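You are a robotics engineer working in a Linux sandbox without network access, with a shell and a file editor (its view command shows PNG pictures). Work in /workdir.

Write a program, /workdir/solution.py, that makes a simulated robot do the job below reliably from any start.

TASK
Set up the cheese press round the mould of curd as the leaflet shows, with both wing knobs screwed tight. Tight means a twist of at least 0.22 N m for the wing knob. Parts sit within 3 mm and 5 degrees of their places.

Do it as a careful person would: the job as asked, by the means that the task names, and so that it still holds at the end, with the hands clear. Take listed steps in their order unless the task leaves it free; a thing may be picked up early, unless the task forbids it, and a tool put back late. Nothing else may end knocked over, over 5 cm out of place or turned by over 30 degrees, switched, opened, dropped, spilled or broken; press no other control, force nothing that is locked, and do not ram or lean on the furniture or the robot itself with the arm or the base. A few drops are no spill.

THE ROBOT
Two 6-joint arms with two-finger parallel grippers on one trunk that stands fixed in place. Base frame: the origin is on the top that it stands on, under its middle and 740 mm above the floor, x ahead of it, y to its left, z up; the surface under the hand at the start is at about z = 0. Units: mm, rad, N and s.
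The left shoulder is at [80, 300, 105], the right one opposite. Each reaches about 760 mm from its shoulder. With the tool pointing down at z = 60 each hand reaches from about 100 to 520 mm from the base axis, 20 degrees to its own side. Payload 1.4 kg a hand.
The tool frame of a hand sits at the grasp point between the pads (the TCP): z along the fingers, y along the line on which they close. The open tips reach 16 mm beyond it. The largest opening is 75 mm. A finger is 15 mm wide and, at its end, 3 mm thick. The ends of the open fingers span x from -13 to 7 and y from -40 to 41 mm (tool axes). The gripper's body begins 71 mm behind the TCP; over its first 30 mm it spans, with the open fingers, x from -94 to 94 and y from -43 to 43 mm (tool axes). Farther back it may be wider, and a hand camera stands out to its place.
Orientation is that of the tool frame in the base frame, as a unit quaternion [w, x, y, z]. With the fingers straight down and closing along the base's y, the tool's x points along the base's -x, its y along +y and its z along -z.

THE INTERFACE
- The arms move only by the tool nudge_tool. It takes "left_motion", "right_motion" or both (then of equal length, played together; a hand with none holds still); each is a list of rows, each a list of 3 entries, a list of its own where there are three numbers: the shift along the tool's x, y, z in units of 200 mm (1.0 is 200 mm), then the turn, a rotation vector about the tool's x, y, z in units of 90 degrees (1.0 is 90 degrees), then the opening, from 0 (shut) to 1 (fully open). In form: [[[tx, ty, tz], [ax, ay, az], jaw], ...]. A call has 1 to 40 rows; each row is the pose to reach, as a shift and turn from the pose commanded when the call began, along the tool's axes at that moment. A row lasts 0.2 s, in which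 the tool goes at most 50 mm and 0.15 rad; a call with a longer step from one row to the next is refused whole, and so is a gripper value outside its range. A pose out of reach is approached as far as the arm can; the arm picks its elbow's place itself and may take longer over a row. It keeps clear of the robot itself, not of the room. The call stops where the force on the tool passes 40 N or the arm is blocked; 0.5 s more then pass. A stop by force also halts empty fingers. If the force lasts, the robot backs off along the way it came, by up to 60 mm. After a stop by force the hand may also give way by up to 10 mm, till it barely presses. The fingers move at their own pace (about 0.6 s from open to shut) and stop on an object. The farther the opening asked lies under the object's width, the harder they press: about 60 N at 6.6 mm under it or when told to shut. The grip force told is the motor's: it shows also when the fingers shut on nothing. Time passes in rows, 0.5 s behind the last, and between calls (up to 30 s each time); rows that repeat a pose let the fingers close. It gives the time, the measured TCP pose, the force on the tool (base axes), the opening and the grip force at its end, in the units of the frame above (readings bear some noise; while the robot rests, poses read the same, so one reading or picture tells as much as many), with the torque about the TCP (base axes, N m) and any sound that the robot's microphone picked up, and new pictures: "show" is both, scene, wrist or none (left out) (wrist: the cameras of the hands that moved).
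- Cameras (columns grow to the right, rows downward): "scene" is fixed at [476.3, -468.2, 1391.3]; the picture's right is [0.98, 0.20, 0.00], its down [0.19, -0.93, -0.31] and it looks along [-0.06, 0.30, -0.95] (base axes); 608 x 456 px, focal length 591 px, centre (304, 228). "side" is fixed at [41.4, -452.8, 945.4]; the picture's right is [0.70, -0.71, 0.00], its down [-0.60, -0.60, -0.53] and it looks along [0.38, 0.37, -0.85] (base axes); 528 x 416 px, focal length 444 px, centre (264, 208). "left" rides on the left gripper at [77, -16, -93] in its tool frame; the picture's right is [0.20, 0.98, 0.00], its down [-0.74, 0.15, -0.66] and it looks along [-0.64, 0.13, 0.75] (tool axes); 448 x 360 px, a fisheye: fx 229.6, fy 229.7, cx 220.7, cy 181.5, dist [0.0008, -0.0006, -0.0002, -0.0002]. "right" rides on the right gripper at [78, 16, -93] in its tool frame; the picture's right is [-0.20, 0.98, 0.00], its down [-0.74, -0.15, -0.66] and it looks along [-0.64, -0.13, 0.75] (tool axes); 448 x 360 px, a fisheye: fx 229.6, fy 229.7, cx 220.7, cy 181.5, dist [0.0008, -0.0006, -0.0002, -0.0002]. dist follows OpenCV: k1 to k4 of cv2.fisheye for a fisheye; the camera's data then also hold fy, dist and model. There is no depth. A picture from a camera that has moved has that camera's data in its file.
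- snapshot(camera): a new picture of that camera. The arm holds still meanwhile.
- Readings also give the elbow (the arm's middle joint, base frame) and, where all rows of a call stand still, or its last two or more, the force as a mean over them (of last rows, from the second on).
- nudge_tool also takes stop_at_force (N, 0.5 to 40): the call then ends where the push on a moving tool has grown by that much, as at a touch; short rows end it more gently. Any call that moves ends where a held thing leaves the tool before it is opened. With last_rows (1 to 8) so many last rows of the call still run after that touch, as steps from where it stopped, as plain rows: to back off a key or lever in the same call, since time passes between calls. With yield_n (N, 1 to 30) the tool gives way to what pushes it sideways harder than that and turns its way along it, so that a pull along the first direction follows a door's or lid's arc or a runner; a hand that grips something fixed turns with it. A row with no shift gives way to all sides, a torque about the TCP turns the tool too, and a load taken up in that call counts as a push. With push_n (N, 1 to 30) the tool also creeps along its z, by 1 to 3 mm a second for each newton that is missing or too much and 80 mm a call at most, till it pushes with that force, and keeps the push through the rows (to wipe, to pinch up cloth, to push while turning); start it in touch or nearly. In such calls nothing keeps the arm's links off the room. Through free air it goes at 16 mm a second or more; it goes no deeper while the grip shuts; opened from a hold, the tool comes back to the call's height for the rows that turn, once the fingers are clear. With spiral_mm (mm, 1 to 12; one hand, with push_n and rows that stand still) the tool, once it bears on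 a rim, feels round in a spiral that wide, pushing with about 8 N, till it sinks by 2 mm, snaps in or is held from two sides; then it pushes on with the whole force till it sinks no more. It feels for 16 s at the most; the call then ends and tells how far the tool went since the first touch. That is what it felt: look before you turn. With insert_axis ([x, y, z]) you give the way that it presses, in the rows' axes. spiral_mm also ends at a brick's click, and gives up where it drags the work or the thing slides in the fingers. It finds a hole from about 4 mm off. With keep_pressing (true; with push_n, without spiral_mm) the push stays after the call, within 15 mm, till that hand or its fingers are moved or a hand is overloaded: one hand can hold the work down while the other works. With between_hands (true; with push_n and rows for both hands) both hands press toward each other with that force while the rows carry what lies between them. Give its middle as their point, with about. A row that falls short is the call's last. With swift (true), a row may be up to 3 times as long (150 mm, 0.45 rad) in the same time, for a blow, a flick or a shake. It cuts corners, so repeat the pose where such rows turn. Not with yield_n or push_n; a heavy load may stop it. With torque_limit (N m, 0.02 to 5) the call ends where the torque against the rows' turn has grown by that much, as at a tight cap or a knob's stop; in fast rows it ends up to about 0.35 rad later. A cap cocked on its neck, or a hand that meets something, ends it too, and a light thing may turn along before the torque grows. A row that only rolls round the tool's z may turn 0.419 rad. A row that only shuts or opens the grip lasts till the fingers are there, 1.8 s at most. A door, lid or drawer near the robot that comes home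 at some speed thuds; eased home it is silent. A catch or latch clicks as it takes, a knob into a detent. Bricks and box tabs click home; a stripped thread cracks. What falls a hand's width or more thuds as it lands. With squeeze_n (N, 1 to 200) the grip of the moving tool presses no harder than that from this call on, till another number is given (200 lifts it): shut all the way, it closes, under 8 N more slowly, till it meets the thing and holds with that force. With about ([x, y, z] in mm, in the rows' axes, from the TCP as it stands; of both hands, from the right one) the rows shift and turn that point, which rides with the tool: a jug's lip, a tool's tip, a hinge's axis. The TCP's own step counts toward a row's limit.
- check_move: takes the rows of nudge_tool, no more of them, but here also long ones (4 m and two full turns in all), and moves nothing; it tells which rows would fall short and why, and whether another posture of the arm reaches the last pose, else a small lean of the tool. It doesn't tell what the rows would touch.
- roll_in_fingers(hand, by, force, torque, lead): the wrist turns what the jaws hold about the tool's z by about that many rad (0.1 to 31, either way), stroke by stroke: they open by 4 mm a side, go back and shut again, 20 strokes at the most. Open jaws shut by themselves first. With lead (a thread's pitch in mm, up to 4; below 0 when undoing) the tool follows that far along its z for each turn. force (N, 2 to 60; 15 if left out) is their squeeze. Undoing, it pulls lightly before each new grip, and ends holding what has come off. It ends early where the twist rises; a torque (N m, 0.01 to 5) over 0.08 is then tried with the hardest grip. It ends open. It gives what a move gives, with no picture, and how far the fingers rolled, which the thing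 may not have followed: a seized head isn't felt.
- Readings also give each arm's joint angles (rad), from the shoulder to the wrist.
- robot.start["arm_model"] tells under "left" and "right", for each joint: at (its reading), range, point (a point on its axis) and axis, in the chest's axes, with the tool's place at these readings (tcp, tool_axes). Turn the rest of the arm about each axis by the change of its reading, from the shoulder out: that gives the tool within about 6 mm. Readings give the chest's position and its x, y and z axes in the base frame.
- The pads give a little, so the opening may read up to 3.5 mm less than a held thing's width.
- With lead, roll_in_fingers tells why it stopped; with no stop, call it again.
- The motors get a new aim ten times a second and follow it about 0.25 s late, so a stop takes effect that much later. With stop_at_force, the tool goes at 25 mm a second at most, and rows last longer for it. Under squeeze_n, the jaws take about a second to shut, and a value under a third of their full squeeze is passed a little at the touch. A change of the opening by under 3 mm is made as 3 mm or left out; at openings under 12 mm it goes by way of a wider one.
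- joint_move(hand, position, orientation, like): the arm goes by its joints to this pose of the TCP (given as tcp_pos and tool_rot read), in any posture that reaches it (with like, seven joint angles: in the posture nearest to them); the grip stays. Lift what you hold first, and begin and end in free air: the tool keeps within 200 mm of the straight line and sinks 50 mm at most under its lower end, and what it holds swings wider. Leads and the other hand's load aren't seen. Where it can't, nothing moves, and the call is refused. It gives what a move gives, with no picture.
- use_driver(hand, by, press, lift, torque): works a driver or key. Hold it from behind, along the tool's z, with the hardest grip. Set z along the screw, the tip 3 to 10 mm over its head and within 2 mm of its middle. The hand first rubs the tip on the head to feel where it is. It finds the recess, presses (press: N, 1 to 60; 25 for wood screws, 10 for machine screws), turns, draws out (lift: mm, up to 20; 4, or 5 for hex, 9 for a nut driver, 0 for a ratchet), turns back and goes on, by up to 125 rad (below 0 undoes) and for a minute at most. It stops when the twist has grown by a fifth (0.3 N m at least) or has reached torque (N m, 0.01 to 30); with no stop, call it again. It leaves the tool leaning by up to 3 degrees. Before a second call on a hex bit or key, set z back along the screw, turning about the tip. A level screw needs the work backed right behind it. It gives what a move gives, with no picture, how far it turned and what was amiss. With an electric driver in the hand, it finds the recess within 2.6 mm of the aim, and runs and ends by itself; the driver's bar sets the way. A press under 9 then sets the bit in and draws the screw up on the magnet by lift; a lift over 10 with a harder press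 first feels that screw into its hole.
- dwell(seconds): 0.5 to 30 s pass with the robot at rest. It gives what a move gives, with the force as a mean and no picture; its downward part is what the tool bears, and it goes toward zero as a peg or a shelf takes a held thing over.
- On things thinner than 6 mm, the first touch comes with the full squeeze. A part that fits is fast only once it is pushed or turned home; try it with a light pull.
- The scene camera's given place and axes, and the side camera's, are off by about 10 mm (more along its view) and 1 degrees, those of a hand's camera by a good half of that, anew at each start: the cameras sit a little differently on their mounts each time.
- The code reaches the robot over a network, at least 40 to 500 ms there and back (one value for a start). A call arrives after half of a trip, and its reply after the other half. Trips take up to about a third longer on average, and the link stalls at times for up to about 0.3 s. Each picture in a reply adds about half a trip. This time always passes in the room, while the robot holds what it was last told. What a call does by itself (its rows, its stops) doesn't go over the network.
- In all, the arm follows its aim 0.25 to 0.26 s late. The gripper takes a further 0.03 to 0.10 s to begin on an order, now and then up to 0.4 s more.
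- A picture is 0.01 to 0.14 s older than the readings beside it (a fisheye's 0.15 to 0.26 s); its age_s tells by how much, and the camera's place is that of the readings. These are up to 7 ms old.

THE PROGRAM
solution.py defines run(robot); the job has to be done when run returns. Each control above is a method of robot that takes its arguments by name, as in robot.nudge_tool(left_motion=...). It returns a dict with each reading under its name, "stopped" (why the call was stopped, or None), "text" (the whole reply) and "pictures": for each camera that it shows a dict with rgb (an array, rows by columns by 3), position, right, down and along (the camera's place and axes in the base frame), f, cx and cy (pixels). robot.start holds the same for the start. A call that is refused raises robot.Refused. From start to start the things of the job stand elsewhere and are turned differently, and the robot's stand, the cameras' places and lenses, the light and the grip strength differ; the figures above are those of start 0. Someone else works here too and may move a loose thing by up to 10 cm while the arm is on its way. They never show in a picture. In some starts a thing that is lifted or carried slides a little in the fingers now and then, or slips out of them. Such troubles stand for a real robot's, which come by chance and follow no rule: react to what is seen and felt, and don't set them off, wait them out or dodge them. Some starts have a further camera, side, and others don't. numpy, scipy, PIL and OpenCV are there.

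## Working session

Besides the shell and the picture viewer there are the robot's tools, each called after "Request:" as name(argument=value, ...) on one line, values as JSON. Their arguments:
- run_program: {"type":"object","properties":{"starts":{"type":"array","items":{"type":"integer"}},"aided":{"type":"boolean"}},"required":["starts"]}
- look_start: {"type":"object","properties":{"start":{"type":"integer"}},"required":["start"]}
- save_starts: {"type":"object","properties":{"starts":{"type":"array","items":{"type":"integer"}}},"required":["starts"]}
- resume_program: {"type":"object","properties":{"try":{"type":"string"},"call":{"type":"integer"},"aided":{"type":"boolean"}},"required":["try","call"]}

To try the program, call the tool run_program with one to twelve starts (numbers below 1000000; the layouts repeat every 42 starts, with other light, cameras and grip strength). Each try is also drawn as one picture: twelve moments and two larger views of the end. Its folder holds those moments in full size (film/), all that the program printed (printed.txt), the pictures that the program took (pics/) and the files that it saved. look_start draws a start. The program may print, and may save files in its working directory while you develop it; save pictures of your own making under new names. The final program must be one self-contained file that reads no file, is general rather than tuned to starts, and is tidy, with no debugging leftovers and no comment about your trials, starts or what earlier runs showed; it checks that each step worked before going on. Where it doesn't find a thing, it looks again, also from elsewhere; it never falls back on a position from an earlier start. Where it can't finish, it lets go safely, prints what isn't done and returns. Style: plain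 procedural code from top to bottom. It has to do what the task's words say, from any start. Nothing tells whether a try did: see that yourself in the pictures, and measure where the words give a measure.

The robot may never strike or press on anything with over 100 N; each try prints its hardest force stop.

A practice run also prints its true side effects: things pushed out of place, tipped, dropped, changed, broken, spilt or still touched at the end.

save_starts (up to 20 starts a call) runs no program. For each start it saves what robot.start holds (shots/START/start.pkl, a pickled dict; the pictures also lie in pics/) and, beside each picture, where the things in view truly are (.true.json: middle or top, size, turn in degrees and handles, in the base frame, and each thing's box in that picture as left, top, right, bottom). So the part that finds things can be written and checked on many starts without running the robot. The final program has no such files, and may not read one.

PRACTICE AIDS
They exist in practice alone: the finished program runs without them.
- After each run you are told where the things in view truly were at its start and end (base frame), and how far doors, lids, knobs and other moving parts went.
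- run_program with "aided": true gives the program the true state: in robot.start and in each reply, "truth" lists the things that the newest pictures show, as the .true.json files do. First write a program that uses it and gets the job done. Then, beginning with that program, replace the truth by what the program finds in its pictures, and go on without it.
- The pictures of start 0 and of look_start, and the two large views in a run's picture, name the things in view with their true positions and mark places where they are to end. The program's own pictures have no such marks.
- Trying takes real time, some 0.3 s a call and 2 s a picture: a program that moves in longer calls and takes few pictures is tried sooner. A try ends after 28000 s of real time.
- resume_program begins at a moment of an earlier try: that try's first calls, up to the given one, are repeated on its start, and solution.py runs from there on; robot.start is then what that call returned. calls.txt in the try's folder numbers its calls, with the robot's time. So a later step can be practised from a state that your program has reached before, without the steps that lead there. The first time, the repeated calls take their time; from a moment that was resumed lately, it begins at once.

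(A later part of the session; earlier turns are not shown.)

Request:
run_program(starts=[0,1,2,4,5,7,9,15,17,21,28,34], aided=true)

```text
start 0: the program ran to its end; ended at 3134 s after 1644 calls; force stops 1, the hardest at 40 N; side effects: none; picture: runs/049_start0/film.png
truly, at the start (base frame, mm): cheese press base middle [564.0, 102.0, 112.0], turned -7.0 degrees; whey dish middle [233.0, 284.0, 11.0], turned 85.0 degrees; curd mould middle [305.0, -216.0, 36.0], turned -74.0 degrees; follower disc middle [420.0, -175.0, 23.0], turned -90.0 degrees; pusher block middle [483.0, -45.0, 13.0], turned 150.0 degrees; wooden pressing bar middle [153.0, -46.0, 10.0], turned -73.0 degrees; gauge pin middle [450.0, 258.0, 53.0], turned -82.0 degrees; press spring middle [570.0, 246.0, 19.0], turned -157.0 degrees; press spring middle [323.0, 464.0, 19.0], turned 0.0 degrees; metal cross bar middle [298.0, 50.0, 19.0], turned -90.0 degrees; nylon washer middle [374.0, 399.0, 23.0], turned -82.0 degrees; nylon washer middle [381.0, 349.0, 23.0], turned -82.0 degrees; wing knob middle [238.0, -358.0, 10.0], turned 123.0 degrees; wing knob middle [391.0, -51.0, 10.0], turned 167.0 degrees; peg board middle [412.0, 329.0, 18.0], turned -82.0 degrees; leaflet middle [662.0, -279.0, 133.0], turned -86.0 degrees
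truly, at the end (base frame, mm): cheese press base middle [542.0, 78.0, 112.0], turned -26.0 degrees; whey dish middle [545.0, 83.0, 40.0], turned 154.0 degrees; curd mould middle [541.0, 75.0, 70.0], turned -12.0 degrees; follower disc middle [541.0, 75.0, 101.0], turned -42.0 degrees; pusher block middle [542.0, 74.0, 127.0], turned 122.0 degrees; wooden pressing bar middle [543.0, 78.0, 150.0], turned -27.0 degrees; gauge pin middle [542.0, 77.0, 202.0], turned -121.0 degrees; press spring middle [457.0, 121.0, 178.0], turned -138.0 degrees; press spring middle [627.0, 36.0, 179.0], turned 12.0 degrees; metal cross bar middle [541.0, 77.0, 202.0], turned -26.0 degrees; nylon washer middle [456.0, 119.0, 209.0], turned -171.0 degrees; nylon washer middle [628.0, 35.0, 210.0], turned -168.0 degrees; wing knob middle [627.0, 36.0, 225.0], turned 125.0 degrees; wing knob middle [457.0, 120.0, 224.0], turned -75.0 degrees; peg board middle [411.0, 330.0, 18.0], turned -82.0 degrees
fit dish: stopped in row 6 (right hand): the held thing left the tool; the commanded pose is now the measured one
fit dish: stopped in row 2 (left hand): the force on the tool passed its limit at 40 N (the readings are from after the stop); the commanded pose is now the measured one
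fit spring 1: stopped in row 1 (left hand): the held thing left the tool; the commanded pose is now the measured one
The press is set up.

start 1: the program ran to its end; ended at 1877 s after 1079 calls; force stops 0; side effects: none; picture: runs/049_start1/film.png
truly, at the start (base frame, mm): cheese press base middle [440.0, 155.0, 112.0], turned -79.0 degrees; whey dish middle [182.0, 472.0, 11.0], turned -174.0 degrees; curd mould middle [297.0, -74.0, 36.0], turned 173.0 degrees; follower disc middle [432.0, -120.0, 23.0], turned -71.0 degrees; pusher block middle [401.0, -226.0, 13.0], turned 113.0 degrees; wooden pressing bar middle [145.0, 129.0, 10.0], turned 91.0 degrees; gauge pin middle [478.0, 335.0, 53.0], turned -90.0 degrees; press spring middle [479.0, 596.0, 19.0], turned 38.0 degrees; press spring middle [349.0, 419.0, 19.0], turned 107.0 degrees; metal cross bar middle [266.0, 135.0, 19.0], turned -98.0 degrees; nylon washer middle [422.0, 485.0, 23.0], turned -90.0 degrees; nylon washer middle [422.0, 435.0, 23.0], turned -90.0 degrees; wing knob middle [163.0, -69.0, 10.0], turned -114.0 degrees; wing knob middle [271.0, -200.0, 10.0], turned 179.0 degrees; leaflet middle [626.0, -243.0, 133.0], turned -91.0 degrees; peg board middle [450.0, 410.0, 18.0], turned -90.0 degrees
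truly, at the end (base frame, mm): cheese press base middle [441.0, 158.0, 112.0], turned -84.0 degrees; whey dish middle [434.0, 157.0, 40.0], turned -83.0 degrees; curd mould middle [441.0, 158.0, 70.0], turned -150.0 degrees; follower disc middle [442.0, 159.0, 101.0], turned -49.0 degrees; pusher block middle [442.0, 158.0, 127.0], turned 148.0 degrees; wooden pressing bar middle [441.0, 158.0, 150.0], turned 96.0 degrees; gauge pin middle [442.0, 158.0, 202.0], turned -98.0 degrees; press spring middle [431.0, 253.0, 179.0], turned -2.0 degrees; press spring middle [451.0, 65.0, 178.0], turned 101.0 degrees; metal cross bar middle [441.0, 158.0, 202.0], turned -84.0 degrees; nylon washer middle [452.0, 65.0, 209.0], turned -130.0 degrees; nylon washer middle [430.0, 253.0, 210.0], turned -115.0 degrees; wing knob middle [430.0, 253.0, 225.0], turned 116.0 degrees; wing knob middle [452.0, 64.0, 224.0], turned -53.0 degrees; peg board middle [451.0, 410.0, 18.0], turned -90.0 degrees; bar rest middle [233.0, 139.0, 7.0], turned -98.0 degrees
The press is set up.

start 2: the program ran to its end; ended at 1644 s after 1112 calls; force stops 0; side effects: none; picture: runs/049_start2/film.png
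truly, at the start (base frame, mm): cheese press base middle [528.0, -15.0, 112.0], turned 11.0 degrees; whey dish middle [239.0, 218.0, 11.0], turned -21.0 degrees; curd mould middle [146.0, -417.0, 36.0], turned -36.0 degrees; follower disc middle [367.0, -292.0, 23.0], turned -177.0 degrees; pusher block middle [301.0, -450.0, 13.0], turned -124.0 degrees; wooden pressing bar middle [228.0, -83.0, 24.0], turned -86.0 degrees; gauge pin middle [458.0, 167.0, 53.0], turned -89.0 degrees; press spring middle [524.0, 159.0, 19.0], turned 156.0 degrees; press spring middle [440.0, 216.0, 29.0], turned -176.0 degrees; metal cross bar middle [294.0, -78.0, 19.0], turned -86.0 degrees; nylon washer middle [400.0, 316.0, 23.0], turned -89.0 degrees; nylon washer middle [401.0, 266.0, 23.0], turned -89.0 degrees; wing knob middle [421.0, -431.0, 10.0], turned 112.0 degrees; wing knob middle [157.0, -234.0, 10.0], turned 35.0 degrees; peg board middle [429.0, 241.0, 18.0], turned -89.0 degrees; leaflet middle [644.0, -411.0, 133.0], turned -89.0 degrees
truly, at the end (base frame, mm): cheese press base middle [528.0, -15.0, 112.0], turned 11.0 degrees; whey dish middle [528.0, -22.0, 41.0], turned 12.0 degrees; curd mould middle [526.0, -15.0, 70.0], turned 19.0 degrees; follower disc middle [527.0, -15.0, 101.0], turned -166.0 degrees; pusher block middle [526.0, -15.0, 128.0], turned -96.0 degrees; wooden pressing bar middle [529.0, -15.0, 150.0], turned -169.0 degrees; gauge pin middle [458.0, 167.0, 53.0], turned -89.0 degrees; press spring middle [435.0, -33.0, 179.0], turned -163.0 degrees; press spring middle [621.0, 3.0, 179.0], turned 179.0 degrees; metal cross bar middle [319.0, 12.0, 5.0], turned -89.0 degrees; nylon washer middle [400.0, 316.0, 23.0], turned -89.0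 degrees; nylon washer middle [401.0, 266.0, 23.0], turned -89.0 degrees; wing knob middle [421.0, -431.0, 10.0], turned 112.0 degrees; wing knob middle [157.0, -234.0, 10.0], turned 35.0 degrees
fit mould: the mould isn't where it was
fit metal_bar: stopped in row 5 (right hand): the held thing left the tool; the commanded pose is now the measured one
fit metal_bar: no grasp of the metal_bar suits its seat
fit metal_bar: no grasp of the metal_bar suits its seat
fit metal_bar: no grasp of the metal_bar suits its seat
fit metal_bar: no grasp of the metal_bar suits its seat
fit metal_bar: no grasp of the metal_bar suits its seat
fit metal_bar: no grasp of the metal_bar suits its seat
fit metal_bar: no grasp of the metal_bar suits its seat
Not done: fit metal_bar, fit washer 1, fit washer 2, fit knob 1, fit knob 2, tighten knob 2, tighten knob 1, fit pin

start 4: the program ran to its end; ended at 2380 s after 1451 calls; force stops 0; side effects: none; picture: runs/049_start4/film.png
truly, at the start (base frame, mm): cheese press base middle [549.0, 174.0, 112.0], turned 176.0 degrees; whey dish middle [269.0, 391.0, 11.0], turned -16.0 degrees; curd mould middle [108.0, -139.0, 36.0], turned 45.0 degrees; follower disc middle [377.0, -104.0, 23.0], turned 28.0 degrees; pusher block middle [441.0, 33.0, 13.0], turned 0.0 degrees; wooden pressing bar middle [248.0, 87.0, 24.0], turned -83.0 degrees; gauge pin middle [456.0, 354.0, 53.0], turned -90.0 degrees; press spring middle [395.0, 363.0, 29.0], turned -23.0 degrees; press spring middle [520.0, 436.0, 19.0], turned 107.0 degrees; metal cross bar middle [313.0, 94.0, 19.0], turned -83.0 degrees; nylon washer middle [399.0, 503.0, 23.0], turned -90.0 degrees; nylon washer middle [399.0, 453.0, 23.0], turned -90.0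 degrees; wing knob middle [127.0, 30.0, 10.0], turned 57.0 degrees; wing knob middle [403.0, -303.0, 10.0], turned 147.0 degrees; leaflet middle [638.0, -222.0, 133.0], turned -84.0 degrees; peg board middle [427.0, 429.0, 18.0], turned -90.0 degrees
truly, at the end (base frame, mm): cheese press base middle [550.0, 176.0, 112.0], turned 175.0 degrees; whey dish middle [548.0, 169.0, 40.0], turned -6.0 degrees; curd mould middle [548.0, 178.0, 70.0], turned 147.0 degrees; follower disc middle [549.0, 177.0, 101.0], turned -7.0 degrees; pusher block middle [549.0, 176.0, 127.0], turned 38.0 degrees; wooden pressing bar middle [551.0, 175.0, 150.0], turned -5.0 degrees; gauge pin middle [550.0, 175.0, 202.0], turned -95.0 degrees; press spring middle [646.0, 167.0, 179.0], turned 44.0 degrees; press spring middle [456.0, 184.0, 178.0], turned 85.0 degrees; metal cross bar middle [549.0, 175.0, 202.0], turned -5.0 degrees; nylon washer middle [645.0, 168.0, 210.0], turned -128.0 degrees; nylon washer middle [456.0, 184.0, 209.0], turned -93.0 degrees; wing knob middle [645.0, 168.0, 225.0], turned 35.0 degrees; wing knob middle [456.0, 184.0, 224.0], turned -44.0 degrees; peg board middle [428.0, 429.0, 18.0], turned -90.0 degrees
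fit mould: the mould isn't where it was
The press is set up.

start 5: the program ran to its end; ended at 2775 s after 1786 calls; force stops 0; side effects: cp yoke is still touched; picture: runs/049_start5/film.png
truly, at the start (base frame, mm): cheese press base middle [394.0, 92.0, 112.0], turned -87.0 degrees; whey dish middle [225.0, 300.0, 11.0], turned -94.0 degrees; curd mould middle [291.0, -304.0, 36.0], turned -18.0 degrees; follower disc middle [306.0, -148.0, 23.0], turned -172.0 degrees; pusher block middle [426.0, -206.0, 13.0], turned -47.0 degrees; wooden pressing bar middle [139.0, 2.0, 16.0], turned 90.0 degrees; gauge pin middle [486.0, 291.0, 53.0], turned -87.0 degrees; press spring middle [326.0, 485.0, 19.0], turned 36.0 degrees; press spring middle [200.0, 437.0, 19.0], turned -175.0 degrees; metal cross bar middle [245.0, 69.0, 19.0], turned -92.0 degrees; nylon washer middle [424.0, 438.0, 23.0], turned -87.0 degrees; nylon washer middle [426.0, 388.0, 23.0], turned -87.0 degrees; wing knob middle [133.0, -150.0, 10.0], turned 17.0 degrees; wing knob middle [40.0, -149.0, 10.0], turned 95.0 degrees; peg board middle [455.0, 364.0, 18.0], turned -87.0 degrees; leaflet middle [606.0, -221.0, 133.0], turned -90.0 degrees
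truly, at the end (base frame, mm): cheese press base middle [394.0, 93.0, 112.0], turned -86.0 degrees; whey dish middle [385.0, 92.0, 41.0], turned -85.0 degrees; curd mould middle [392.0, 92.0, 70.0], turned 91.0 degrees; follower disc middle [392.0, 93.0, 101.0], turned -138.0 degrees; pusher block middle [392.0, 93.0, 128.0], turned 0.0 degrees; wooden pressing bar middle [381.0, 94.0, 152.0], turned -94.0 degrees; gauge pin middle [488.0, 289.0, 53.0], turned -88.0 degrees; press spring middle [387.0, 189.0, 176.0], turned -48.0 degrees; press spring middle [400.0, -1.0, 55.0], turned 17.0 degrees; metal cross bar middle [394.0, 93.0, 191.0], turned -86.0 degrees; nylon washer middle [388.0, 188.0, 208.0], turned -141.0 degrees; nylon washer middle [400.0, -2.0, 189.0], turned -153.0 degrees; wing knob middle [387.0, 188.0, 225.0], turned -83.0 degrees; wing knob middle [400.0, -1.0, 224.0], turned -126.0 degrees; bar rest middle [212.0, 71.0, 7.0], turned -92.0 degrees; peg board middle [457.0, 363.0, 18.0], turned -88.0 degrees
fit metal_bar: the metal_bar doesn't go in
fit knob 2: the knob 2 has moved
fit knob 2: the left arm fell short
fit knob 2: the left arm fell short
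fit knob 2: the fingers didn't close on the knob 2
fit knob 2: the fingers didn't close on the knob 2

start 7: the program ran to its end; ended at 1913 s after 1073 calls; force stops 0; side effects: none; picture: runs/049_start7/film.png
truly, at the start (base frame, mm): cheese press base middle [389.0, 159.0, 112.0], turned -90.0 degrees; whey dish middle [236.0, 450.0, 11.0], turned 2.0 degrees; curd mould middle [181.0, -102.0, 36.0], turned -99.0 degrees; follower disc middle [408.0, -95.0, 23.0], turned 109.0 degrees; pusher block middle [325.0, -228.0, 13.0], turned 4.0 degrees; wooden pressing bar middle [162.0, 149.0, 24.0], turned 95.0 degrees; gauge pin middle [437.0, 328.0, 53.0], turned -93.0 degrees; press spring middle [512.0, 202.0, 19.0], turned 103.0 degrees; press spring middle [519.0, 425.0, 19.0], turned -52.0 degrees; metal cross bar middle [241.0, 133.0, 19.0], turned -90.0 degrees; nylon washer middle [389.0, 481.0, 23.0], turned -93.0 degrees; nylon washer middle [387.0, 431.0, 23.0], turned -93.0 degrees; wing knob middle [94.0, -124.0, 10.0], turned 85.0 degrees; wing knob middle [126.0, -216.0, 10.0], turned -85.0 degrees; peg board middle [413.0, 404.0, 18.0], turned -93.0 degrees; leaflet middle [598.0, -156.0, 133.0], turned -93.0 degrees
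truly, at the end (base frame, mm): cheese press base middle [394.0, 157.0, 112.0], turned -87.0 degrees; whey dish middle [385.0, 157.0, 40.0], turned -88.0 degrees; curd mould middle [392.0, 158.0, 70.0], turned -53.0 degrees; follower disc middle [394.0, 158.0, 101.0], turned 127.0 degrees; pusher block middle [395.0, 159.0, 127.0], turned 36.0 degrees; wooden pressing bar middle [394.0, 157.0, 150.0], turned 92.0 degrees; gauge pin middle [394.0, 158.0, 202.0], turned -91.0 degrees; press spring middle [391.0, 252.0, 179.0], turned -179.0 degrees; press spring middle [398.0, 63.0, 178.0], turned -110.0 degrees; metal cross bar middle [394.0, 157.0, 202.0], turned -88.0 degrees; nylon washer middle [390.0, 253.0, 210.0], turned -135.0 degrees; nylon washer middle [399.0, 63.0, 209.0], turned -168.0 degrees; wing knob middle [398.0, 62.0, 224.0], turned -64.0 degrees; wing knob middle [390.0, 252.0, 225.0], turned 30.0 degrees; peg board middle [413.0, 404.0, 18.0], turned -93.0 degrees; bar rest middle [209.0, 133.0, 7.0], turned -90.0 degrees
fit knob 1: the knob 1 has moved
fit knob 1: the left arm can't reach that far
The press is set up.

start 9: the program ran to its end; ended at 1935 s after 754 calls; force stops 0; side effects: none; picture: runs/049_start9/film.png
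truly, at the start (base frame, mm): cheese press base middle [434.0, 61.0, 112.0], turned -87.0 degrees; whey dish middle [227.0, 369.0, 11.0], turned 35.0 degrees; curd mould middle [291.0, -174.0, 36.0], turned -86.0 degrees; follower disc middle [405.0, -199.0, 23.0], turned 171.0 degrees; pusher block middle [317.0, -381.0, 13.0], turned -154.0 degrees; wooden pressing bar middle [166.0, -9.0, 10.0], turned -97.0 degrees; gauge pin middle [496.0, 235.0, 53.0], turned -87.0 degrees; press spring middle [195.0, 245.0, 19.0], turned -72.0 degrees; press spring middle [522.0, 473.0, 19.0], turned -15.0 degrees; metal cross bar middle [311.0, 63.0, 19.0], turned -86.0 degrees; nylon washer middle [432.0, 382.0, 23.0], turned -87.0 degrees; nylon washer middle [435.0, 332.0, 23.0], turned -87.0 degrees; wing knob middle [121.0, -217.0, 9.0], turned -129.0 degrees; wing knob middle [304.0, -286.0, 10.0], turned -71.0 degrees; peg board middle [464.0, 308.0, 18.0], turned -87.0 degrees; leaflet middle [639.0, -251.0, 133.0], turned -90.0 degrees
truly, at the end (base frame, mm): cheese press base middle [434.0, 61.0, 112.0], turned -87.0 degrees; whey dish middle [426.0, 61.0, 41.0], turned -87.0 degrees; curd mould middle [433.0, 62.0, 70.0], turned -53.0 degrees; follower disc middle [434.0, 61.0, 101.0], turned -171.0 degrees; pusher block middle [434.0, 60.0, 128.0], turned -166.0 degrees; wooden pressing bar middle [434.0, 60.0, 150.0], turned -86.0 degrees; gauge pin middle [497.0, 235.0, 53.0], turned -87.0 degrees; press spring middle [429.0, 155.0, 179.0], turned -156.0 degrees; press spring middle [440.0, -34.0, 179.0], turned -57.0 degrees; metal cross bar middle [433.0, 59.0, 203.0], turned -86.0 degrees; nylon washer middle [433.0, 382.0, 23.0], turned -87.0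 degrees; nylon washer middle [428.0, 155.0, 210.0], turned -113.0 degrees; wing knob middle [121.0, -217.0, 9.0], turned -129.0 degrees; wing knob middle [304.0, -286.0, 10.0], turned -71.0 degrees; peg board middle [465.0, 308.0, 18.0], turned -87.0 degrees
fit washer 2: the washer 2 isn't found
fit washer 2: the washer 2 isn't found
fit washer 2: the washer 2 isn't found
fit washer 2: the washer 2 isn't found
fit washer 2: the washer 2 isn't found
fit washer 2: the washer 2 isn't found
fit washer 2: the washer 2 isn't found
fit washer 2: the washer 2 isn't found
Not done: fit washer 2, fit knob 1, fit knob 2, tighten knob 2, tighten knob 1, fit pin

start 15: the program ran to its end; ended at 1922 s after 1090 calls; force stops 0; side effects: none; picture: runs/049_start15/film.png
truly, at the start (base frame, mm): cheese press base middle [438.0, 144.0, 112.0], turned -84.0 degrees; whey dish middle [203.0, 437.0, 11.0], turned -45.0 degrees; curd mould middle [287.0, -102.0, 36.0], turned 49.0 degrees; follower disc middle [350.0, -280.0, 23.0], turned 89.0 degrees; pusher block middle [476.0, -131.0, 13.0], turned 98.0 degrees; wooden pressing bar middle [204.0, 183.0, 24.0], turned 65.0 degrees; gauge pin middle [530.0, 342.0, 53.0], turned -80.0 degrees; press spring middle [329.0, 447.0, 19.0], turned -84.0 degrees; press spring middle [531.0, 541.0, 10.0], turned -22.0 degrees; metal cross bar middle [276.0, 157.0, 19.0], turned -102.0 degrees; nylon washer middle [448.0, 480.0, 23.0], turned -80.0 degrees; nylon washer middle [457.0, 430.0, 23.0], turned -80.0 degrees; wing knob middle [160.0, -172.0, 10.0], turned -163.0 degrees; wing knob middle [403.0, -52.0, 10.0], turned 44.0 degrees; bar rest middle [244.0, 164.0, 7.0], turned -102.0 degrees;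 peg board middle [489.0, 411.0, 18.0], turned -80.0 degrees
truly, at the end (base frame, mm): cheese press base middle [434.0, 145.0, 112.0], turned -85.0 degrees; whey dish middle [428.0, 143.0, 40.0], turned -85.0 degrees; curd mould middle [436.0, 143.0, 70.0], turned 84.0 degrees; follower disc middle [437.0, 144.0, 101.0], turned 78.0 degrees; pusher block middle [438.0, 144.0, 127.0], turned 103.0 degrees; wooden pressing bar middle [434.0, 145.0, 150.0], turned 95.0 degrees; gauge pin middle [435.0, 145.0, 203.0], turned -105.0 degrees; press spring middle [427.0, 240.0, 179.0], turned -79.0 degrees; press spring middle [442.0, 51.0, 178.0], turned 100.0 degrees; metal cross bar middle [434.0, 146.0, 202.0], turned -86.0 degrees; nylon washer middle [443.0, 51.0, 209.0], turned -126.0 degrees; nylon washer middle [428.0, 240.0, 210.0], turned -106.0 degrees; wing knob middle [442.0, 50.0, 224.0], turned -54.0 degrees; wing knob middle [427.0, 240.0, 225.0], turned 118.0 degrees; peg board middle [490.0, 411.0, 18.0], turned -80.0 degrees; bar rest middle [244.0, 164.0, 7.0], turned -102.0 degrees
The press is set up.

start 17: the program ran to its end; ended at 2240 s after 1298 calls; force stops 0; side effects: none; picture: runs/049_start17/film.png
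truly, at the start (base frame, mm): cheese press base middle [496.0, 94.0, 112.0], turned 178.0 degrees; whey dish middle [310.0, 407.0, 11.0], turned -172.0 degrees; curd mould middle [289.0, -175.0, 36.0], turned 85.0 degrees; follower disc middle [435.0, -119.0, 23.0], turned -167.0 degrees; pusher block middle [452.0, -316.0, 13.0], turned -80.0 degrees; wooden pressing bar middle [146.0, 40.0, 10.0], turned -83.0 degrees; gauge pin middle [572.0, 277.0, 53.0], turned -69.0 degrees; press spring middle [466.0, 243.0, 10.0], turned 110.0 degrees; press spring middle [400.0, 231.0, 19.0], turned -138.0 degrees; metal cross bar middle [297.0, 115.0, 19.0], turned -103.0 degrees; nylon washer middle [465.0, 396.0, 23.0], turned -69.0 degrees; nylon washer middle [483.0, 349.0, 23.0], turned -69.0 degrees; wing knob middle [257.0, -295.0, 10.0], turned -76.0 degrees; wing knob middle [124.0, -121.0, 10.0], turned -144.0 degrees; peg board middle [519.0, 336.0, 18.0], turned -69.0 degrees; bar rest middle [265.0, 123.0, 7.0], turned -103.0 degrees
truly, at the end (base frame, mm): cheese press base middle [486.0, 51.0, 112.0], turned 148.0 degrees; whey dish middle [492.0, 59.0, 40.0], turned 147.0 degrees; curd mould middle [486.0, 53.0, 69.0], turned 94.0 degrees; follower disc middle [486.0, 53.0, 101.0], turned 144.0 degrees; pusher block middle [486.0, 53.0, 127.0], turned -8.0 degrees; wooden pressing bar middle [486.0, 52.0, 150.0], turned -32.0 degrees; gauge pin middle [487.0, 52.0, 202.0], turned -100.0 degrees; press spring middle [405.0, 102.0, 179.0], turned -24.0 degrees; press spring middle [567.0, 2.0, 178.0], turned -138.0 degrees; metal cross bar middle [486.0, 52.0, 202.0], turned -32.0 degrees; nylon washer middle [567.0, 2.0, 209.0], turned -71.0 degrees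; nylon washer middle [406.0, 102.0, 210.0], turned -117.0 degrees; wing knob middle [405.0, 101.0, 224.0], turned 75.0 degrees; wing knob middle [566.0, 1.0, 224.0], turned -142.0 degrees
fit dish: the dish isn't where it was
The press is set up.

start 21: the program ran to its end; ended at 1944 s after 1106 calls; force stops 0; side effects: none; picture: runs/049_start21/film.png
truly, at the start (base frame, mm): cheese press base middle [420.0, 250.0, 112.0], turned -90.0 degrees; whey dish middle [166.0, 528.0, 11.0], turned -149.0 degrees; curd mould middle [200.0, -42.0, 36.0], turned 47.0 degrees; follower disc middle [282.0, -219.0, 23.0], turned -8.0 degrees; pusher block middle [323.0, -67.0, 13.0], turned 174.0 degrees; wooden pressing bar middle [214.0, 295.0, 24.0], turned 109.0 degrees; gauge pin middle [497.0, 465.0, 53.0], turned -106.0 degrees; press spring middle [548.0, 251.0, 19.0], turned -53.0 degrees; press spring middle [599.0, 318.0, 19.0], turned 139.0 degrees; metal cross bar middle [277.0, 298.0, 19.0], turned -75.0 degrees; nylon washer middle [485.0, 624.0, 23.0], turned -106.0 degrees; nylon washer middle [471.0, 576.0, 23.0], turned -106.0 degrees; wing knob middle [414.0, -72.0, 10.0], turned 82.0 degrees; wing knob middle [322.0, 71.0, 10.0], turned -176.0 degrees; bar rest middle [245.0, 290.0, 7.0], turned -75.0 degrees; leaflet middle [627.0, -69.0, 133.0], turned -92.0 degrees
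truly, at the end (base frame, mm): cheese press base middle [420.0, 251.0, 112.0], turned -91.0 degrees; whey dish middle [413.0, 252.0, 40.0], turned -91.0 degrees; curd mould middle [419.0, 252.0, 70.0], turned 89.0 degrees; follower disc middle [420.0, 252.0, 101.0], turned 51.0 degrees; pusher block middle [421.0, 252.0, 127.0], turned -142.0 degrees; wooden pressing bar middle [421.0, 252.0, 150.0], turned 89.0 degrees; gauge pin middle [421.0, 252.0, 202.0], turned -122.0 degrees; press spring middle [423.0, 347.0, 179.0], turned -100.0 degrees; press spring middle [418.0, 157.0, 178.0], turned 77.0 degrees; metal cross bar middle [420.0, 252.0, 202.0], turned -91.0 degrees; nylon washer middle [419.0, 157.0, 209.0], turned -177.0 degrees; nylon washer middle [423.0, 347.0, 210.0], turned -107.0 degrees; wing knob middle [422.0, 346.0, 225.0], turned 104.0 degrees; wing knob middle [418.0, 156.0, 224.0], turned -94.0 degrees; bar rest middle [245.0, 290.0, 7.0], turned -74.0 degrees; peg board middle [491.0, 545.0, 18.0], turned -106.0 degrees
fit mould: the mould isn't where it was
The press is set up.

start 28: the program ran to its end; ended at 1629 s after 758 calls; force stops 0; side effects: none; picture: runs/049_start28/film.png
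truly, at the start (base frame, mm): cheese press base middle [483.0, 197.0, 112.0], turned 2.0 degrees; whey dish middle [271.0, 333.0, 11.0], turned -91.0 degrees; curd mould middle [336.0, -65.0, 36.0], turned -52.0 degrees; follower disc middle [479.0, -79.0, 23.0], turned -169.0 degrees; pusher block middle [484.0, -184.0, 13.0], turned -165.0 degrees; wooden pressing bar middle [194.0, 137.0, 17.0], turned -104.0 degrees; gauge pin middle [514.0, 351.0, 53.0], turned -76.0 degrees; press spring middle [322.0, 473.0, 19.0], turned -151.0 degrees; press spring middle [454.0, 394.0, 29.0], turned 23.0 degrees; metal cross bar middle [313.0, 142.0, 19.0], turned -88.0 degrees; nylon washer middle [422.0, 483.0, 23.0], turned -76.0 degrees; nylon washer middle [435.0, 434.0, 23.0], turned -76.0 degrees; wing knob middle [281.0, -299.0, 10.0], turned 125.0 degrees; wing knob middle [104.0, -146.0, 10.0], turned 27.0 degrees; peg board middle [468.0, 417.0, 18.0], turned -76.0 degrees; bar rest middle [280.0, 141.0, 7.0], turned -88.0 degrees
truly, at the end (base frame, mm): cheese press base middle [479.0, 194.0, 112.0], turned 20.0 degrees; whey dish middle [476.0, 203.0, 41.0], turned -162.0 degrees; curd mould middle [478.0, 196.0, 70.0], turned 23.0 degrees; follower disc middle [478.0, 195.0, 101.0], turned -166.0 degrees; pusher block middle [478.0, 195.0, 128.0], turned -170.0 degrees; wooden pressing bar middle [479.0, 194.0, 150.0], turned 21.0 degrees; gauge pin middle [513.0, 352.0, 53.0], turned -76.0 degrees; press spring middle [389.0, 161.0, 179.0], turned 111.0 degrees; press spring middle [567.0, 228.0, 179.0], turned 28.0 degrees; metal cross bar middle [478.0, 193.0, 203.0], turned 20.0 degrees; nylon washer middle [422.0, 483.0, 23.0], turned -76.0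 degrees; nylon washer middle [247.0, -20.0, 3.0], turned -106.0 degrees; wing knob middle [281.0, -299.0, 10.0], turned 125.0 degrees; wing knob middle [104.0, -146.0, 10.0], turned 27.0 degrees; peg board middle [467.0, 417.0, 18.0], turned -76.0 degrees
fit mould: the mould isn't where it was
fit block: stopped in row 6 (left hand): the held thing left the tool; the commanded pose is now the measured one
fit metal_bar: the left arm finds no free way
fit metal_bar: the left arm finds no free way
fit metal_bar: stopped in row 6 (left hand): the held thing left the tool; the commanded pose is now the measured one
fit metal_bar: the metal_bar isn't found
fit washer 1: the washer 1 isn't where it was
fit washer 1: the washer 1 doesn't go in
fit washer 1: stopped in row 33 (left hand): the held thing left the tool; the commanded pose is now the measured one
fit washer 1: there is no way to take the washer 1
fit washer 1: there is no way to take the washer 1
fit washer 1: there is no way to take the washer 1
fit washer 1: there is no way to take the washer 1
fit washer 1: there is no way to take the washer 1
Not done: fit washer 1, fit washer 2, fit knob 1, fit knob 2, tighten knob 2, tighten knob 1, fit pin

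start 34: the program ran to its end; ended at 1773 s after 702 calls; force stops 0; side effects: none; picture: runs/049_start34/film.png
truly, at the start (base frame, mm): cheese press base middle [595.0, 92.0, 112.0], turned -8.0 degrees; whey dish middle [254.0, 283.0, 11.0], turned 94.0 degrees; curd mould middle [181.0, -181.0, 36.0], turned -128.0 degrees; follower disc middle [445.0, -157.0, 23.0], turned 29.0 degrees; pusher block middle [354.0, -333.0, 13.0], turned -180.0 degrees; wooden pressing bar middle [208.0, 46.0, 24.0], turned -83.0 degrees; gauge pin middle [484.0, 234.0, 53.0], turned -87.0 degrees; press spring middle [606.0, 244.0, 19.0], turned -168.0 degrees; press spring middle [272.0, 407.0, 19.0], turned 107.0 degrees; metal cross bar middle [274.0, 54.0, 19.0], turned -83.0 degrees; nylon washer middle [420.0, 381.0, 23.0], turned -87.0 degrees; nylon washer middle [423.0, 331.0, 23.0], turned -87.0 degrees; wing knob middle [452.0, -42.0, 10.0], turned 169.0 degrees; wing knob middle [219.0, -291.0, 10.0], turned 11.0 degrees; peg board middle [452.0, 308.0, 18.0], turned -87.0 degrees; leaflet middle [637.0, -281.0, 133.0], turned -92.0 degrees
truly, at the end (base frame, mm): cheese press base middle [570.0, 119.0, 112.0], turned 15.0 degrees; whey dish middle [572.0, 113.0, 41.0], turned 15.0 degrees; curd mould middle [569.0, 121.0, 70.0], turned -82.0 degrees; follower disc middle [570.0, 121.0, 101.0], turned 62.0 degrees; pusher block middle [570.0, 121.0, 128.0], turned -162.0 degrees; wooden pressing bar middle [570.0, 119.0, 150.0], turned 15.0 degrees; gauge pin middle [484.0, 234.0, 53.0], turned -87.0 degrees; press spring middle [606.0, 244.0, 19.0], turned -168.0 degrees; press spring middle [272.0, 407.0, 19.0], turned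 107.0 degrees; metal cross bar middle [274.0, 54.0, 19.0], turned -83.0 degrees; nylon washer middle [420.0, 381.0, 23.0], turned -87.0 degrees; nylon washer middle [423.0, 331.0, 23.0], turned -87.0 degrees; wing knob middle [452.0, -42.0, 10.0], turned 169.0 degrees; wing knob middle [219.0, -291.0, 10.0], turned 11.0 degrees; peg board middle [452.0, 308.0, 18.0], turned -87.0 degrees
fit wooden_bar: the wooden_bar doesn't go in
fit wooden_bar: the wooden_bar isn't seen in its seat
fit wooden_bar: the wooden_bar isn't found
fit wooden_bar: the wooden_bar isn't found
fit wooden_bar: the wooden_bar isn't found
fit wooden_bar: the wooden_bar isn't found
fit wooden_bar: the wooden_bar isn't found
fit wooden_bar: the wooden_bar isn't found
Not done: fit wooden_bar, fit spring 1, fit spring 2, fit metal_bar, fit washer 1, fit washer 2, fit knob 1, fit knob 2, tighten knob 2, tighten knob 1, fit pin
```

```bash
cd /workdir; awk 'NR%6==1' mon.txt | head -30; pkill -f "sleep 60"; for r in runs/049_*; do echo $r $(stat -c %y $r/log.txt | cut -c12-19) $(grep -a '=====' $r/log.txt | tail -1) $(grep -ac EXCEPTION $r/log.txt); done
```

```text
16:59:03 427 0.06 1
17:05:03 2946 1.20 25
17:11:03 2944 1.03 25
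17:17:04 2944 0.82 25
17:23:04 2959 1.07 25
17:29:04 2960 1.13 25
17:35:04 2040 0.46 18
17:41:04 2035 0.10 17
17:47:05 2029 0.11 17
17:53:05 2036 0.46 17
17:59:05 1196 0.23 9
18:05:05 771 0.09 5
18:11:05 758 0.01 5
18:17:06 756 0.12 5
18:23:06 562 0.00 3
18:29:06 557 0.19 3
18:35:06 556 0.01 3
18:41:06 378 0.04 1
runs/049_start0 18:18:53 [1642 3117s] ===== [] checkpoint 1642 cpu 156 wall 4702 MB 320 0
runs/049_start1 17:55:01 [1078 1870s] ===== [] checkpoint 1078 cpu 102 wall 3279 MB 319 0
runs/049_start15 17:56:35 [1089 1916s] ===== [] checkpoint 1089 cpu 108 wall 3362 MB 318 0
runs/049_start17 17:59:57 [1295 2222s] ===== [] checkpoint 1295 cpu 127 wall 3591 MB 319 0
runs/049_start2 17:32:57 [322 456s] ===== fit metal_bar checkpoint 322 cpu 48 wall 642 MB 320 0
runs/049_start21 17:55:16 [1103 1929s] ===== [] checkpoint 1103 cpu 102 wall 3286 MB 319 0
runs/049_start28 17:34:36 [605 1326s] ===== fit washer 1 checkpoint 605 cpu 131 wall 1462 MB 320 0
runs/049_start34 17:32:01 [235 384s] ===== fit wooden_bar checkpoint 235 cpu 40 wall 506 MB 320 0
runs/049_start4 18:02:30 [1450 2372s] ===== [] checkpoint 1450 cpu 140 wall 3747 MB 319 0
runs/049_start5 18:35:22 [1313 2194s] ===== tighten knob 1 checkpoint 1313 cpu 144 wall 3599 MB 319 0
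runs/049_start7 17:55:13 [1072 1908s] ===== [] checkpoint 1072 cpu 119 wall 3293 MB 318 0
runs/049_start9 17:33:03 [388 736s] ===== fit washer 2 checkpoint 388 cpu 77 wall 958 MB 319 0
```

```bash
cd /workdir; cat src/i_grasp.py
```

```text
# ---------------------------------------------------------------- grasps

WEIGHT = dict(dish=1.0, mould=3.0, follower=0.8, block=0.4, wooden_bar=0.9, metal_bar=1.6, spring=0.2, washer=0.0, knob=0.15, pin=0.1)
LIFT = dict(pin=40.0)
SPREAD = 18.0


def grasp(point, depth, tilt, width, turn=0, roll=0, cost=0.0):
    """The tool's pose on a part, with angles in degrees: the pads' middle line meets the point `depth` from the tips."""
    R = rz(turn * DEG) @ rx(roll * DEG) @ ry(-tilt * DEG) @ DOWN
    return Record(T=pose(R, np.array(point, float) - R @ [-0.42 * depth, 0, 16 - 0.9 * depth]), width=width,
                  cost=cost + 0.3 * (abs(tilt * DEG) - 0.3) ** 2)


def bar_grasps(width, height, reach):
    """Grasps of a bar by its edges, deep or shallow, and by its faces."""
    places, tilts = range(-60, 61, 12), [*range(-30, 30, 15), *range(28, 80, 6)]
    return ([grasp((x, 0, z), depth, t, width, cost=(x / reach) ** 2 + extra) for x in places for t in tilts
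             for z, depth, extra in ((max(height - 5.5, 5), 7.5, 0), (height - 2.5, 6, 1))]
            + [grasp((x, side * (width / 2 - 9), height / 2), 10, t, height, 0, -90 * side, (x / 90) ** 2)
               for x in places for t in range(-30, 46, 15) for side in (1, -1)])


STEEP, SLANTED = (-15, 0, 10, 20, 28, 35, 42, 48), (0, 10, 20, 28, 35, 42, 46, 50, 54, 60, 66, 72, 80, 90, 105, 120)
GRASPS = dict(
    dish=[grasp(rz(a * DEG) @ (3 * np.tan((t - 20) * DEG), side * 58, 17), 5, t, 3, a) for t in STEEP for side in (1, -1)
          for a in range(0, 360, 15) if abs(wrap(a - 90 * (1 + side), 360)) > 40],
    mould=[grasp((8 * np.tan((t - 20) * DEG), side * 43, 63), 8, t, 4.5) for t in STEEP for side in (1, -1)],
    follower=[grasp((0, 0, z), 8, t, 42.5, cost=0.05 * (z - 28)) for t in STEEP + (54,) for z in (28, 32)],
    block=[grasp((0, 0, 16), 8, t, 56) for t in STEEP + (54,)],
    wooden_bar=bar_grasps(32, HEIGHT["wooden_bar"], 45)
    + [grasp((x, 0, 9.1), 7, t, 36.8, 0, roll, 4 + (x / 60) ** 2) for x in range(-60, 61, 24) for t in range(-15, 61, 15) for roll in (29.6, -29.6)],
    metal_bar=bar_grasps(29, HEIGHT["metal_bar"], 35),
    spring=[grasp((0, 0, 25), depth, t, 21, cost=0.06 * (9 - depth)) for t in SLANTED for depth in (9, 5)] + [grasp((0, 0, 19), 8, 17, 38, 0, 90, 0.5)],
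    washer=[grasp((0, 0, 2.3), 5, t, 26.5) for t in SLANTED[:12]],
    knob=[grasp((0, 0, 17), depth, t, 48, 90, cost=0.08 * (8 - depth)) for t in SLANTED + (-60, -75, -90, -105, -120) for depth in (8, 4.5)]
    + [grasp((0, 0, 15), 4.5, t * side, 48, 90) for t in (135, 150, 165, 179) for side in (1, -1)]
    + [grasp((x, 0, 11.6), 6, t, 23, 0, roll, 1) for t in range(-15, 46, 15) for roll in (90, -90) for x in (-8, 8)],
    pin=[grasp((0, 0, 76), 7, t, 17) for t in SLANTED],
)
for dish_grasp in GRASPS["dish"]:
    sight_line = SPOUT.middle - apply(dish_grasp.T, np.array([77.0, 0, -93]))
    dish_grasp.cost += 1.5 * unit(sight_line)[0] ** 2 + 0.5 * (apply(inv(dish_grasp.T), SPOUT.middle)[0] < -25)
SYMMETRY = dict(dish=turns(1), mould=turns(24), follower=turns(24), block=turns(24), wooden_bar=turns(2), metal_bar=turns(2),
                spring=np.concatenate([turns(24), shift(0, 0, HEIGHT["spring"]) @ pose(rx(np.pi)) @ turns(24)]), washer=turns(24),
                knob=turns(2), pin=turns(24))


def opening_for(width):
    return min(width + (SPREAD if width > 4 else 14), 75)


def unrolled(kind, T):
    """The pose by which a part is taken: for a knob that has rolled on to a wing tip, the one with its wings level."""
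    return T @ pose(rz(-np.arctan(T[2, 0] / T[2, 1]))) if kind == "knob" and abs(T[2, 1]) > 0.7 else T


def strain(hand, tools, widths, spread, ignore=(), extra=(), bold=False):
    """A cost for each series of tool poses (shape n, k, 4, 4) by how near it comes to things and to the joints' ends."""
    qs = joints_for(hand, tools)
    room = joint_room(qs).min(1)
    within = (room > (0.0 if bold else 0.05)) & (tools[:, 0, 2, 3] > 5)
    tight = 0.1 / np.maximum(room, 0.03)
    cost = np.where(within, tight + 0.5 * tight ** 3 + 0.12 * ((qs[:, 0, 4] - np.pi / 2) ** 2 + qs[:, 0, 5] ** 2), np.inf)
    for T in arms[hand].mishaps:
        cost += 3 * np.exp(-(norm(tools[:, 0, :3, 3] - T[:3, 3]) / 60) ** 2 - ((tools[:, 0, :3, :3] - T[:3, :3]) ** 2).sum((1, 2)) / 0.25)
    for width in set(widths):
        good = np.flatnonzero(within & (widths == width))
        if len(good):
            balls = wary_balls(hand, opening_for(width) + spread)
            near = clearance(hand, qs[good].reshape(-1, 6), balls, ignore, extra, False, 12).reshape(len(good), -1).min(1)
            cost[good] += np.where(near > (-2 if bold else 1), 3 / np.maximum(near, 1) + 3 * np.maximum(1 - near, 0), np.inf)
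    return cost


def pick_costs(hand, name, where, bold=False):
    """For each grasp of a part that lies at `where`: the cost of taking it so, and the best of the part's symmetries."""
    kind = frames[name].kind
    grasps, symmetry = GRASPS[kind], SYMMETRY[kind]
    at = (unrolled(kind, where) @ symmetry[None] @ np.array([g.T for g in grasps])[:, None]).reshape(-1, 4, 4)
    widths = np.repeat([g.width for g in grasps], len(symmetry))
    costs = 6 * at[:, 2, 1] ** 2 * (kind in ROUND)
    good = (costs < 1) & (at[:, 2, 2] < 0.2) & (joint_room(joints_for(hand, shift(0, 0, LIFT.get(kind, 30)) @ at)) > 0.04)
    if kind == "spring":
        good &= np.tile((where @ symmetry)[:, 2, 2] > -0.5, len(grasps))
    tools = np.stack([at[good] @ shift(0, 0, -back) for back in (0, 22, 60)], 1)
    costs[good] += strain(hand, tools, widths[good], 0, [name], [(kind, where)], bold)
    costs = np.where(good, costs, np.inf).reshape(len(grasps), -1)
    return costs.min(1), costs.argmin(1)


def place_costs(hand, name, seat, held_at, widths, bold=False):
    """For each tool pose on the part: the cost of putting the part in its seat so, the best way round, and the drop."""
    parts = np.array([seat_pose(seat, way) for way in seat.ways])
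    at, widths = (parts[None] @ held_at[:, None]).reshape(-1, 4, 4), np.repeat(widths, len(parts))
    rise = seat.entry() - seat.height()
    costs = strain(hand, np.stack([shift(0, 0, rise + up) @ at for up in (0, 20)], 1), widths, -10, [name], bold=bold)
    costs += np.tile(seat.way_costs, len(held_at))
    drops, lowest = np.zeros(len(at)), np.full(len(at), np.inf)
    for drop in seat.drops:
        todo = np.flatnonzero(np.isfinite(costs) & (lowest > 0.8 + 0.05 * drop))
        low = shift(0, 0, drop) @ at[todo]
        tools = np.stack([low, shift(0, 0, (rise - drop) / 2) @ low, low @ shift(0, 0, -20), low @ shift(0, 0, -45)], 1)
        cost = strain(hand, tools, widths[todo], -6, [name], bold=bold) + 0.05 * drop
        better = todo[cost < lowest[todo]]
        lowest[better], drops[better] = cost[cost < lowest[todo]], drop
    costs, drops = (costs + lowest).reshape(len(held_at), -1) / 2, drops.reshape(len(held_at), -1)
    return costs.min(1), costs.argmin(1), drops[np.arange(len(held_at)), costs.argmin(1)]


def free_spots(name):
    """Places on the top, the handiest first, where a part could be set down clear of everything."""
    grid = np.array([(x, y, 5.0) for x in range(170, 480, 25) for y in range(-450, 451, 25)])
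    room = np.min([solid_distance(solid, grid) for solid in FIXTURES], 0)
    for other in set(things()) - {name}:
        for solid in MODELS[frames[other].kind].solids:
            room = np.minimum(room, np.min([solid_distance(solid, apply(inv(world(other)), grid + UP * z)) for z in (0, 12)], 0))
    room -= MODELS[frames[name].kind].radius
    cost = np.where(room > 20, norm(grid[:, :2] - (250, 0)) / 300 - np.minimum(room, 90) / 60, np.inf)
    spots = []
    while np.isfinite(cost.min()) and len(spots) < 7:
        spots.append(grid[cost.argmin(), :2])
        cost[norm(grid[:, :2] - spots[-1]) < 90] = np.inf
    return spots


def stopovers(name):
    """Batches of poses in which a part may be set down to be taken anew, high on the press or on the top."""
    kind = frames[name].kind
    support = dict(wooden_bar="block", spring="wooden_bar", metal_bar="wooden_bar").get(kind)

    def on_press(places):
        top = pose(rz(heading(world("base")[:3, 0])), apply(world(support), MODELS[support].middle * [1, 1, 2]))
        return [top @ pose(rz(angle * DEG), (x, 0, 0)) for angle, x in places if (ROD_X - abs(x)) * np.sin(angle * DEG) > 36]

    if support:
        yield on_press([(90, 0)] if kind == "spring" else [(angle, 0) for angle in (25, 40, 55, 125, 140, 155)])
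    for count, spot in enumerate(free_spots(name)):
        if count == 3 and kind.endswith("bar"):
            yield on_press(itertools.product(range(32, 150, 13), (0, -35, 35) if kind == "metal_bar" else (0,)))
        yield [shift(*spot, 0) @ turn @ rest for rest in RESTING[kind] for turn in turns(1 if kind in ROUND and rest[2, 2] > 0.9 else 8)
               if kind != "pin" or rest[2, 2] < 0.9]


def plan_grasp(name):
    """Chooses the hand and the grasp that take a part where it is."""
    kind, plans = kind_of(name), []
    for hand in SIDE:
        costs, symmetries = pick_costs(hand, name, world(name), True)
        k = (costs + [g.cost for g in GRASPS[kind]]).argmin()
        plans.append(Record(hand=hand, grasp=GRASPS[kind][k], symmetry=SYMMETRY[kind][symmetries[k]], cost=costs[k]))
    return min(plans, key=lambda plan: plan.cost)


def plan_transfer(name, seat, bold=False):
    """Chooses the hand and the grasp that take a part to its seat, or else to a spot from where other grasps will."""
    kind, hands = frames[name].kind, list(SIDE)
    grasps = GRASPS[kind]
    own, widths, tools = np.array([g.cost for g in grasps]), np.array([g.width for g in grasps]), np.array([g.T for g in grasps])
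    seating = np.concatenate([place_costs(hand, name, seat, tools, widths, bold)[0] + own for hand in hands])
    stops, costs, symmetries = [], [], []
    for count, batch in enumerate(itertools.chain([[world(name)]], stopovers(name))):
        for where in batch:
            found = [pick_costs(hand, name, where, bold) for hand in hands]
            stops.append(where)
            costs.append(np.concatenate([cost for cost, _ in found]))
            symmetries.append(np.concatenate([symmetry for _, symmetry in found]))
        table = np.array(costs)
        onward = np.tile(seating, (len(stops) + 1, 1))
        for _ in range(4):
            to_go = (table + onward.min(0)).min(1)
            onward[1:] = 0.5 * table + np.tile(own, 2) + 2 + to_go[:, None]
            onward[1] = np.inf
        stop, choice = divmod((table[0] + onward).argmin(), len(seating))
        cost = table[0, choice] + onward[stop, choice]
        if cost < 4.5 + 2 * min(count, 1) + 0.7 * count or np.isinf(table[0].min()):
            break
    if cost > 25 and not bold:
        return plan_transfer(name, seat, True)
    return Record(hand=hands[choice // len(grasps)], grasp=grasps[choice % len(grasps)], symmetry=SYMMETRY[kind][symmetries[0][choice]],
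                  cost=cost, pick_cost=table[0, choice] if np.isfinite(cost) else table[0].min(),
                  spot=stops[stop - 1] @ SYMMETRY[kind][symmetries[stop - 1][choice]] if stop else None)


def plan_shove(name):
    """Chooses a hand, its pose with shut fingers behind a part, and a push that takes the part to where it can be gripped."""
    kind, where, plans = kind_of(name), world(name), []
    rim, middle = thing_balls(kind, where), middle_of(name)
    others = [(MODELS[frames[other].kind].solids, world(other)) for other in things() if other != name]
    tips = np.array([grasp((0, 0, 0), 1, tilt, 0, turn, roll).T for tilt in (-20, 0, 20, 35, 48) for turn in range(0, 360, 30) for roll in (0, -20, 20)])
    for way in turns(16)[:, :3, 0] if apply(where, MODELS[kind].corners)[:, 2].min() < 4 else ():
        lane = rim[norm(np.cross(rim[:, :3] - middle, way)[:, 2:]) < 16]
        start = shift(*(middle + way * (((lane[:, :3] - middle) @ way - lane[:, 3]).min() - 11))[:2], 5)
        room = least_distances(rim[:, :3] + way * np.array([0, 25, 50])[:, None, None], rim[:, 3], others, 10)
        beyond = min(pick_costs(hand, name, shift(*50 * way) @ where)[0].min() for hand in SIDE) if room.min() > min(room[0], 5) - 2 else np.inf
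        for hand in SIDE if np.isfinite(beyond) else ():
            tools = np.stack([shift(*step) @ start @ tips for step in (0 * UP, 40 * UP, 30 * way, 60 * way, 60 * way + 40 * UP)], 1)
            costs = strain(hand, tools[:, :2], np.zeros(len(tips)), -14, bold=True) + strain(hand, tools[:, 2:], np.zeros(len(tips)), -14, [name], bold=True)
            costs += 2 * np.abs(tools[:, 0, :3, 0] @ way)
            plans.append(Record(hand=hand, tool=tools[costs.argmin(), 0], way=way, cost=costs.min() + beyond))
    return min(plans, key=lambda plan: plan.cost, default=Record(cost=np.inf))
```

```bash
cd /workdir; ls runs/049_start0 runs/049_start0/film | head -40; for s in 0 1 4 7 15 17 21; do echo "== $s"; grep -a "misfit\|=====" runs/049_start$s/log.txt | awk '/=====/{if(m)print n, m; n=$4" "$5" "$6; m=""} /misfit/{m=$4" "$5" "$6" "$7}' | tr '\n' '|' | sed 's/checkpoint//g; s/fit //g'; echo; done
```

```text
runs/049_start0:
calls.txt
ck
dbg
film
film.png
log.txt
moves.pkl
pics
printed.txt
solution.py

runs/049_start0/film:
00_0s.png
01_78s.png
02_194s.png
03_354s.png
04_605s.png
05_805s.png
06_1109s.png
07_1681s.png
08_1964s.png
09_2296s.png
10_2825s.png
11_3134s.png
== 0
dish  2.5 1.7 0.4 1.0|mould  0.2 0.4 0.3 0.0|follower  0.2 0.3 0.2 0.0|block  1.4 0.6 0.3 0.0|wooden_bar  0.0 0.2 0.7 0.0|spring 1 0.0 2.7 0.8 0.0|spring 2 0.0 1.3 0.2 0.0|metal_bar  0.0 -0.5 0.6 0.0|washer 1 0.0 0.3 0.3 0.0|washer 2 0.0 1.4 0.5 0.0|pin  0.7 -0.7 0.4 0.0|
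== 1
dish  1.0 2.3 0.2 0.2|mould  1.1 0.4 0.7 0.0|follower  0.4 0.3 0.1 0.0|block  1.5 0.6 0.2 0.0|wooden_bar  0.0 0.4 0.6 0.0|spring 1 0.0 0.4 0.1 0.0|spring 2 0.0 0.3 0.3 0.0|metal_bar  0.0 0.4 0.9 0.0|washer 1 0.0 0.6 0.7 0.0|washer 2 0.0 0.5 1.0 0.0|pin  1.1 0.4 3.1 0.0|
== 4
dish  2.3 1.6 0.6 0.9|mould  0.8 -0.2 0.5 0.0|follower  0.8 0.4 0.5 0.0|block  1.2 0.2 0.1 0.0|wooden_bar  0.0 0.8 0.3 0.0|spring 1 0.0 -0.7 0.2 0.0|spring 2 0.0 1.2 0.1 0.0|metal_bar  0.0 -0.0 0.1 0.0|washer 1 0.0 0.1 0.4 0.0|washer 2 0.0 1.4 0.4 0.0|pin  1.4 -0.2 0.5 0.0|
== 7
dish  0.7 2.1 0.3 0.3|mould  0.8 0.1 0.4 0.0|follower  0.9 0.2 0.4 0.0|block  1.2 0.2 0.4 0.0|wooden_bar  0.0 0.7 0.6 0.0|spring 1 0.0 0.0 0.2 0.0|spring 2 0.0 0.5 0.1 0.0|metal_bar  0.0 0.1 0.4 0.0|washer 1 0.0 0.3 0.3 0.0|washer 2 0.0 0.9 0.5 0.0|pin  1.1 0.3 2.5 0.0|
== 15
dish  2.1 1.6 0.1 0.6|mould  0.7 -0.2 0.4 0.0|follower  0.3 0.4 0.1 0.0|block  1.1 0.4 0.2 0.0|wooden_bar  0.0 0.5 0.1 0.0|spring 1 0.0 0.6 0.2 0.0|spring 2 0.0 0.1 0.2 0.0|metal_bar  0.0 0.9 1.7 0.0|washer 1 0.0 0.7 0.2 0.0|washer 2 0.0 0.5 0.6 0.0|pin  1.5 0.1 1.7 0.0|
== 17
dish  1.2 2.4 0.4 1.1|mould  0.6 0.4 0.2 0.0|follower  0.7 0.2 0.1 0.0|block  0.9 0.1 0.3 0.0|wooden_bar  0.0 0.2 3.0 0.0|spring 1 0.0 -0.7 0.2 0.0|spring 2 0.0 0.7 0.4 0.0|metal_bar  0.0 0.8 0.6 0.0|washer 1 0.0 -0.1 0.4 0.0|washer 2 0.0 1.7 0.6 0.0|pin  1.1 0.6 1.2 0.0|
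== 21
dish  0.8 1.7 0.0 0.1|mould  1.4 0.3 0.6 0.0|follower  0.7 0.1 0.1 0.0|block  1.8 0.8 0.6 0.0|wooden_bar  0.0 0.1 2.7 0.0|spring 1 0.0 0.7 0.6 0.0|spring 2 0.0 0.7 0.5 0.0|metal_bar  0.0 0.5 1.4 0.0|washer 1 0.0 0.5 0.5 0.0|washer 2 0.0 0.4 0.2 0.0|pin  0.2 -0.3 0.2 0.0|
```

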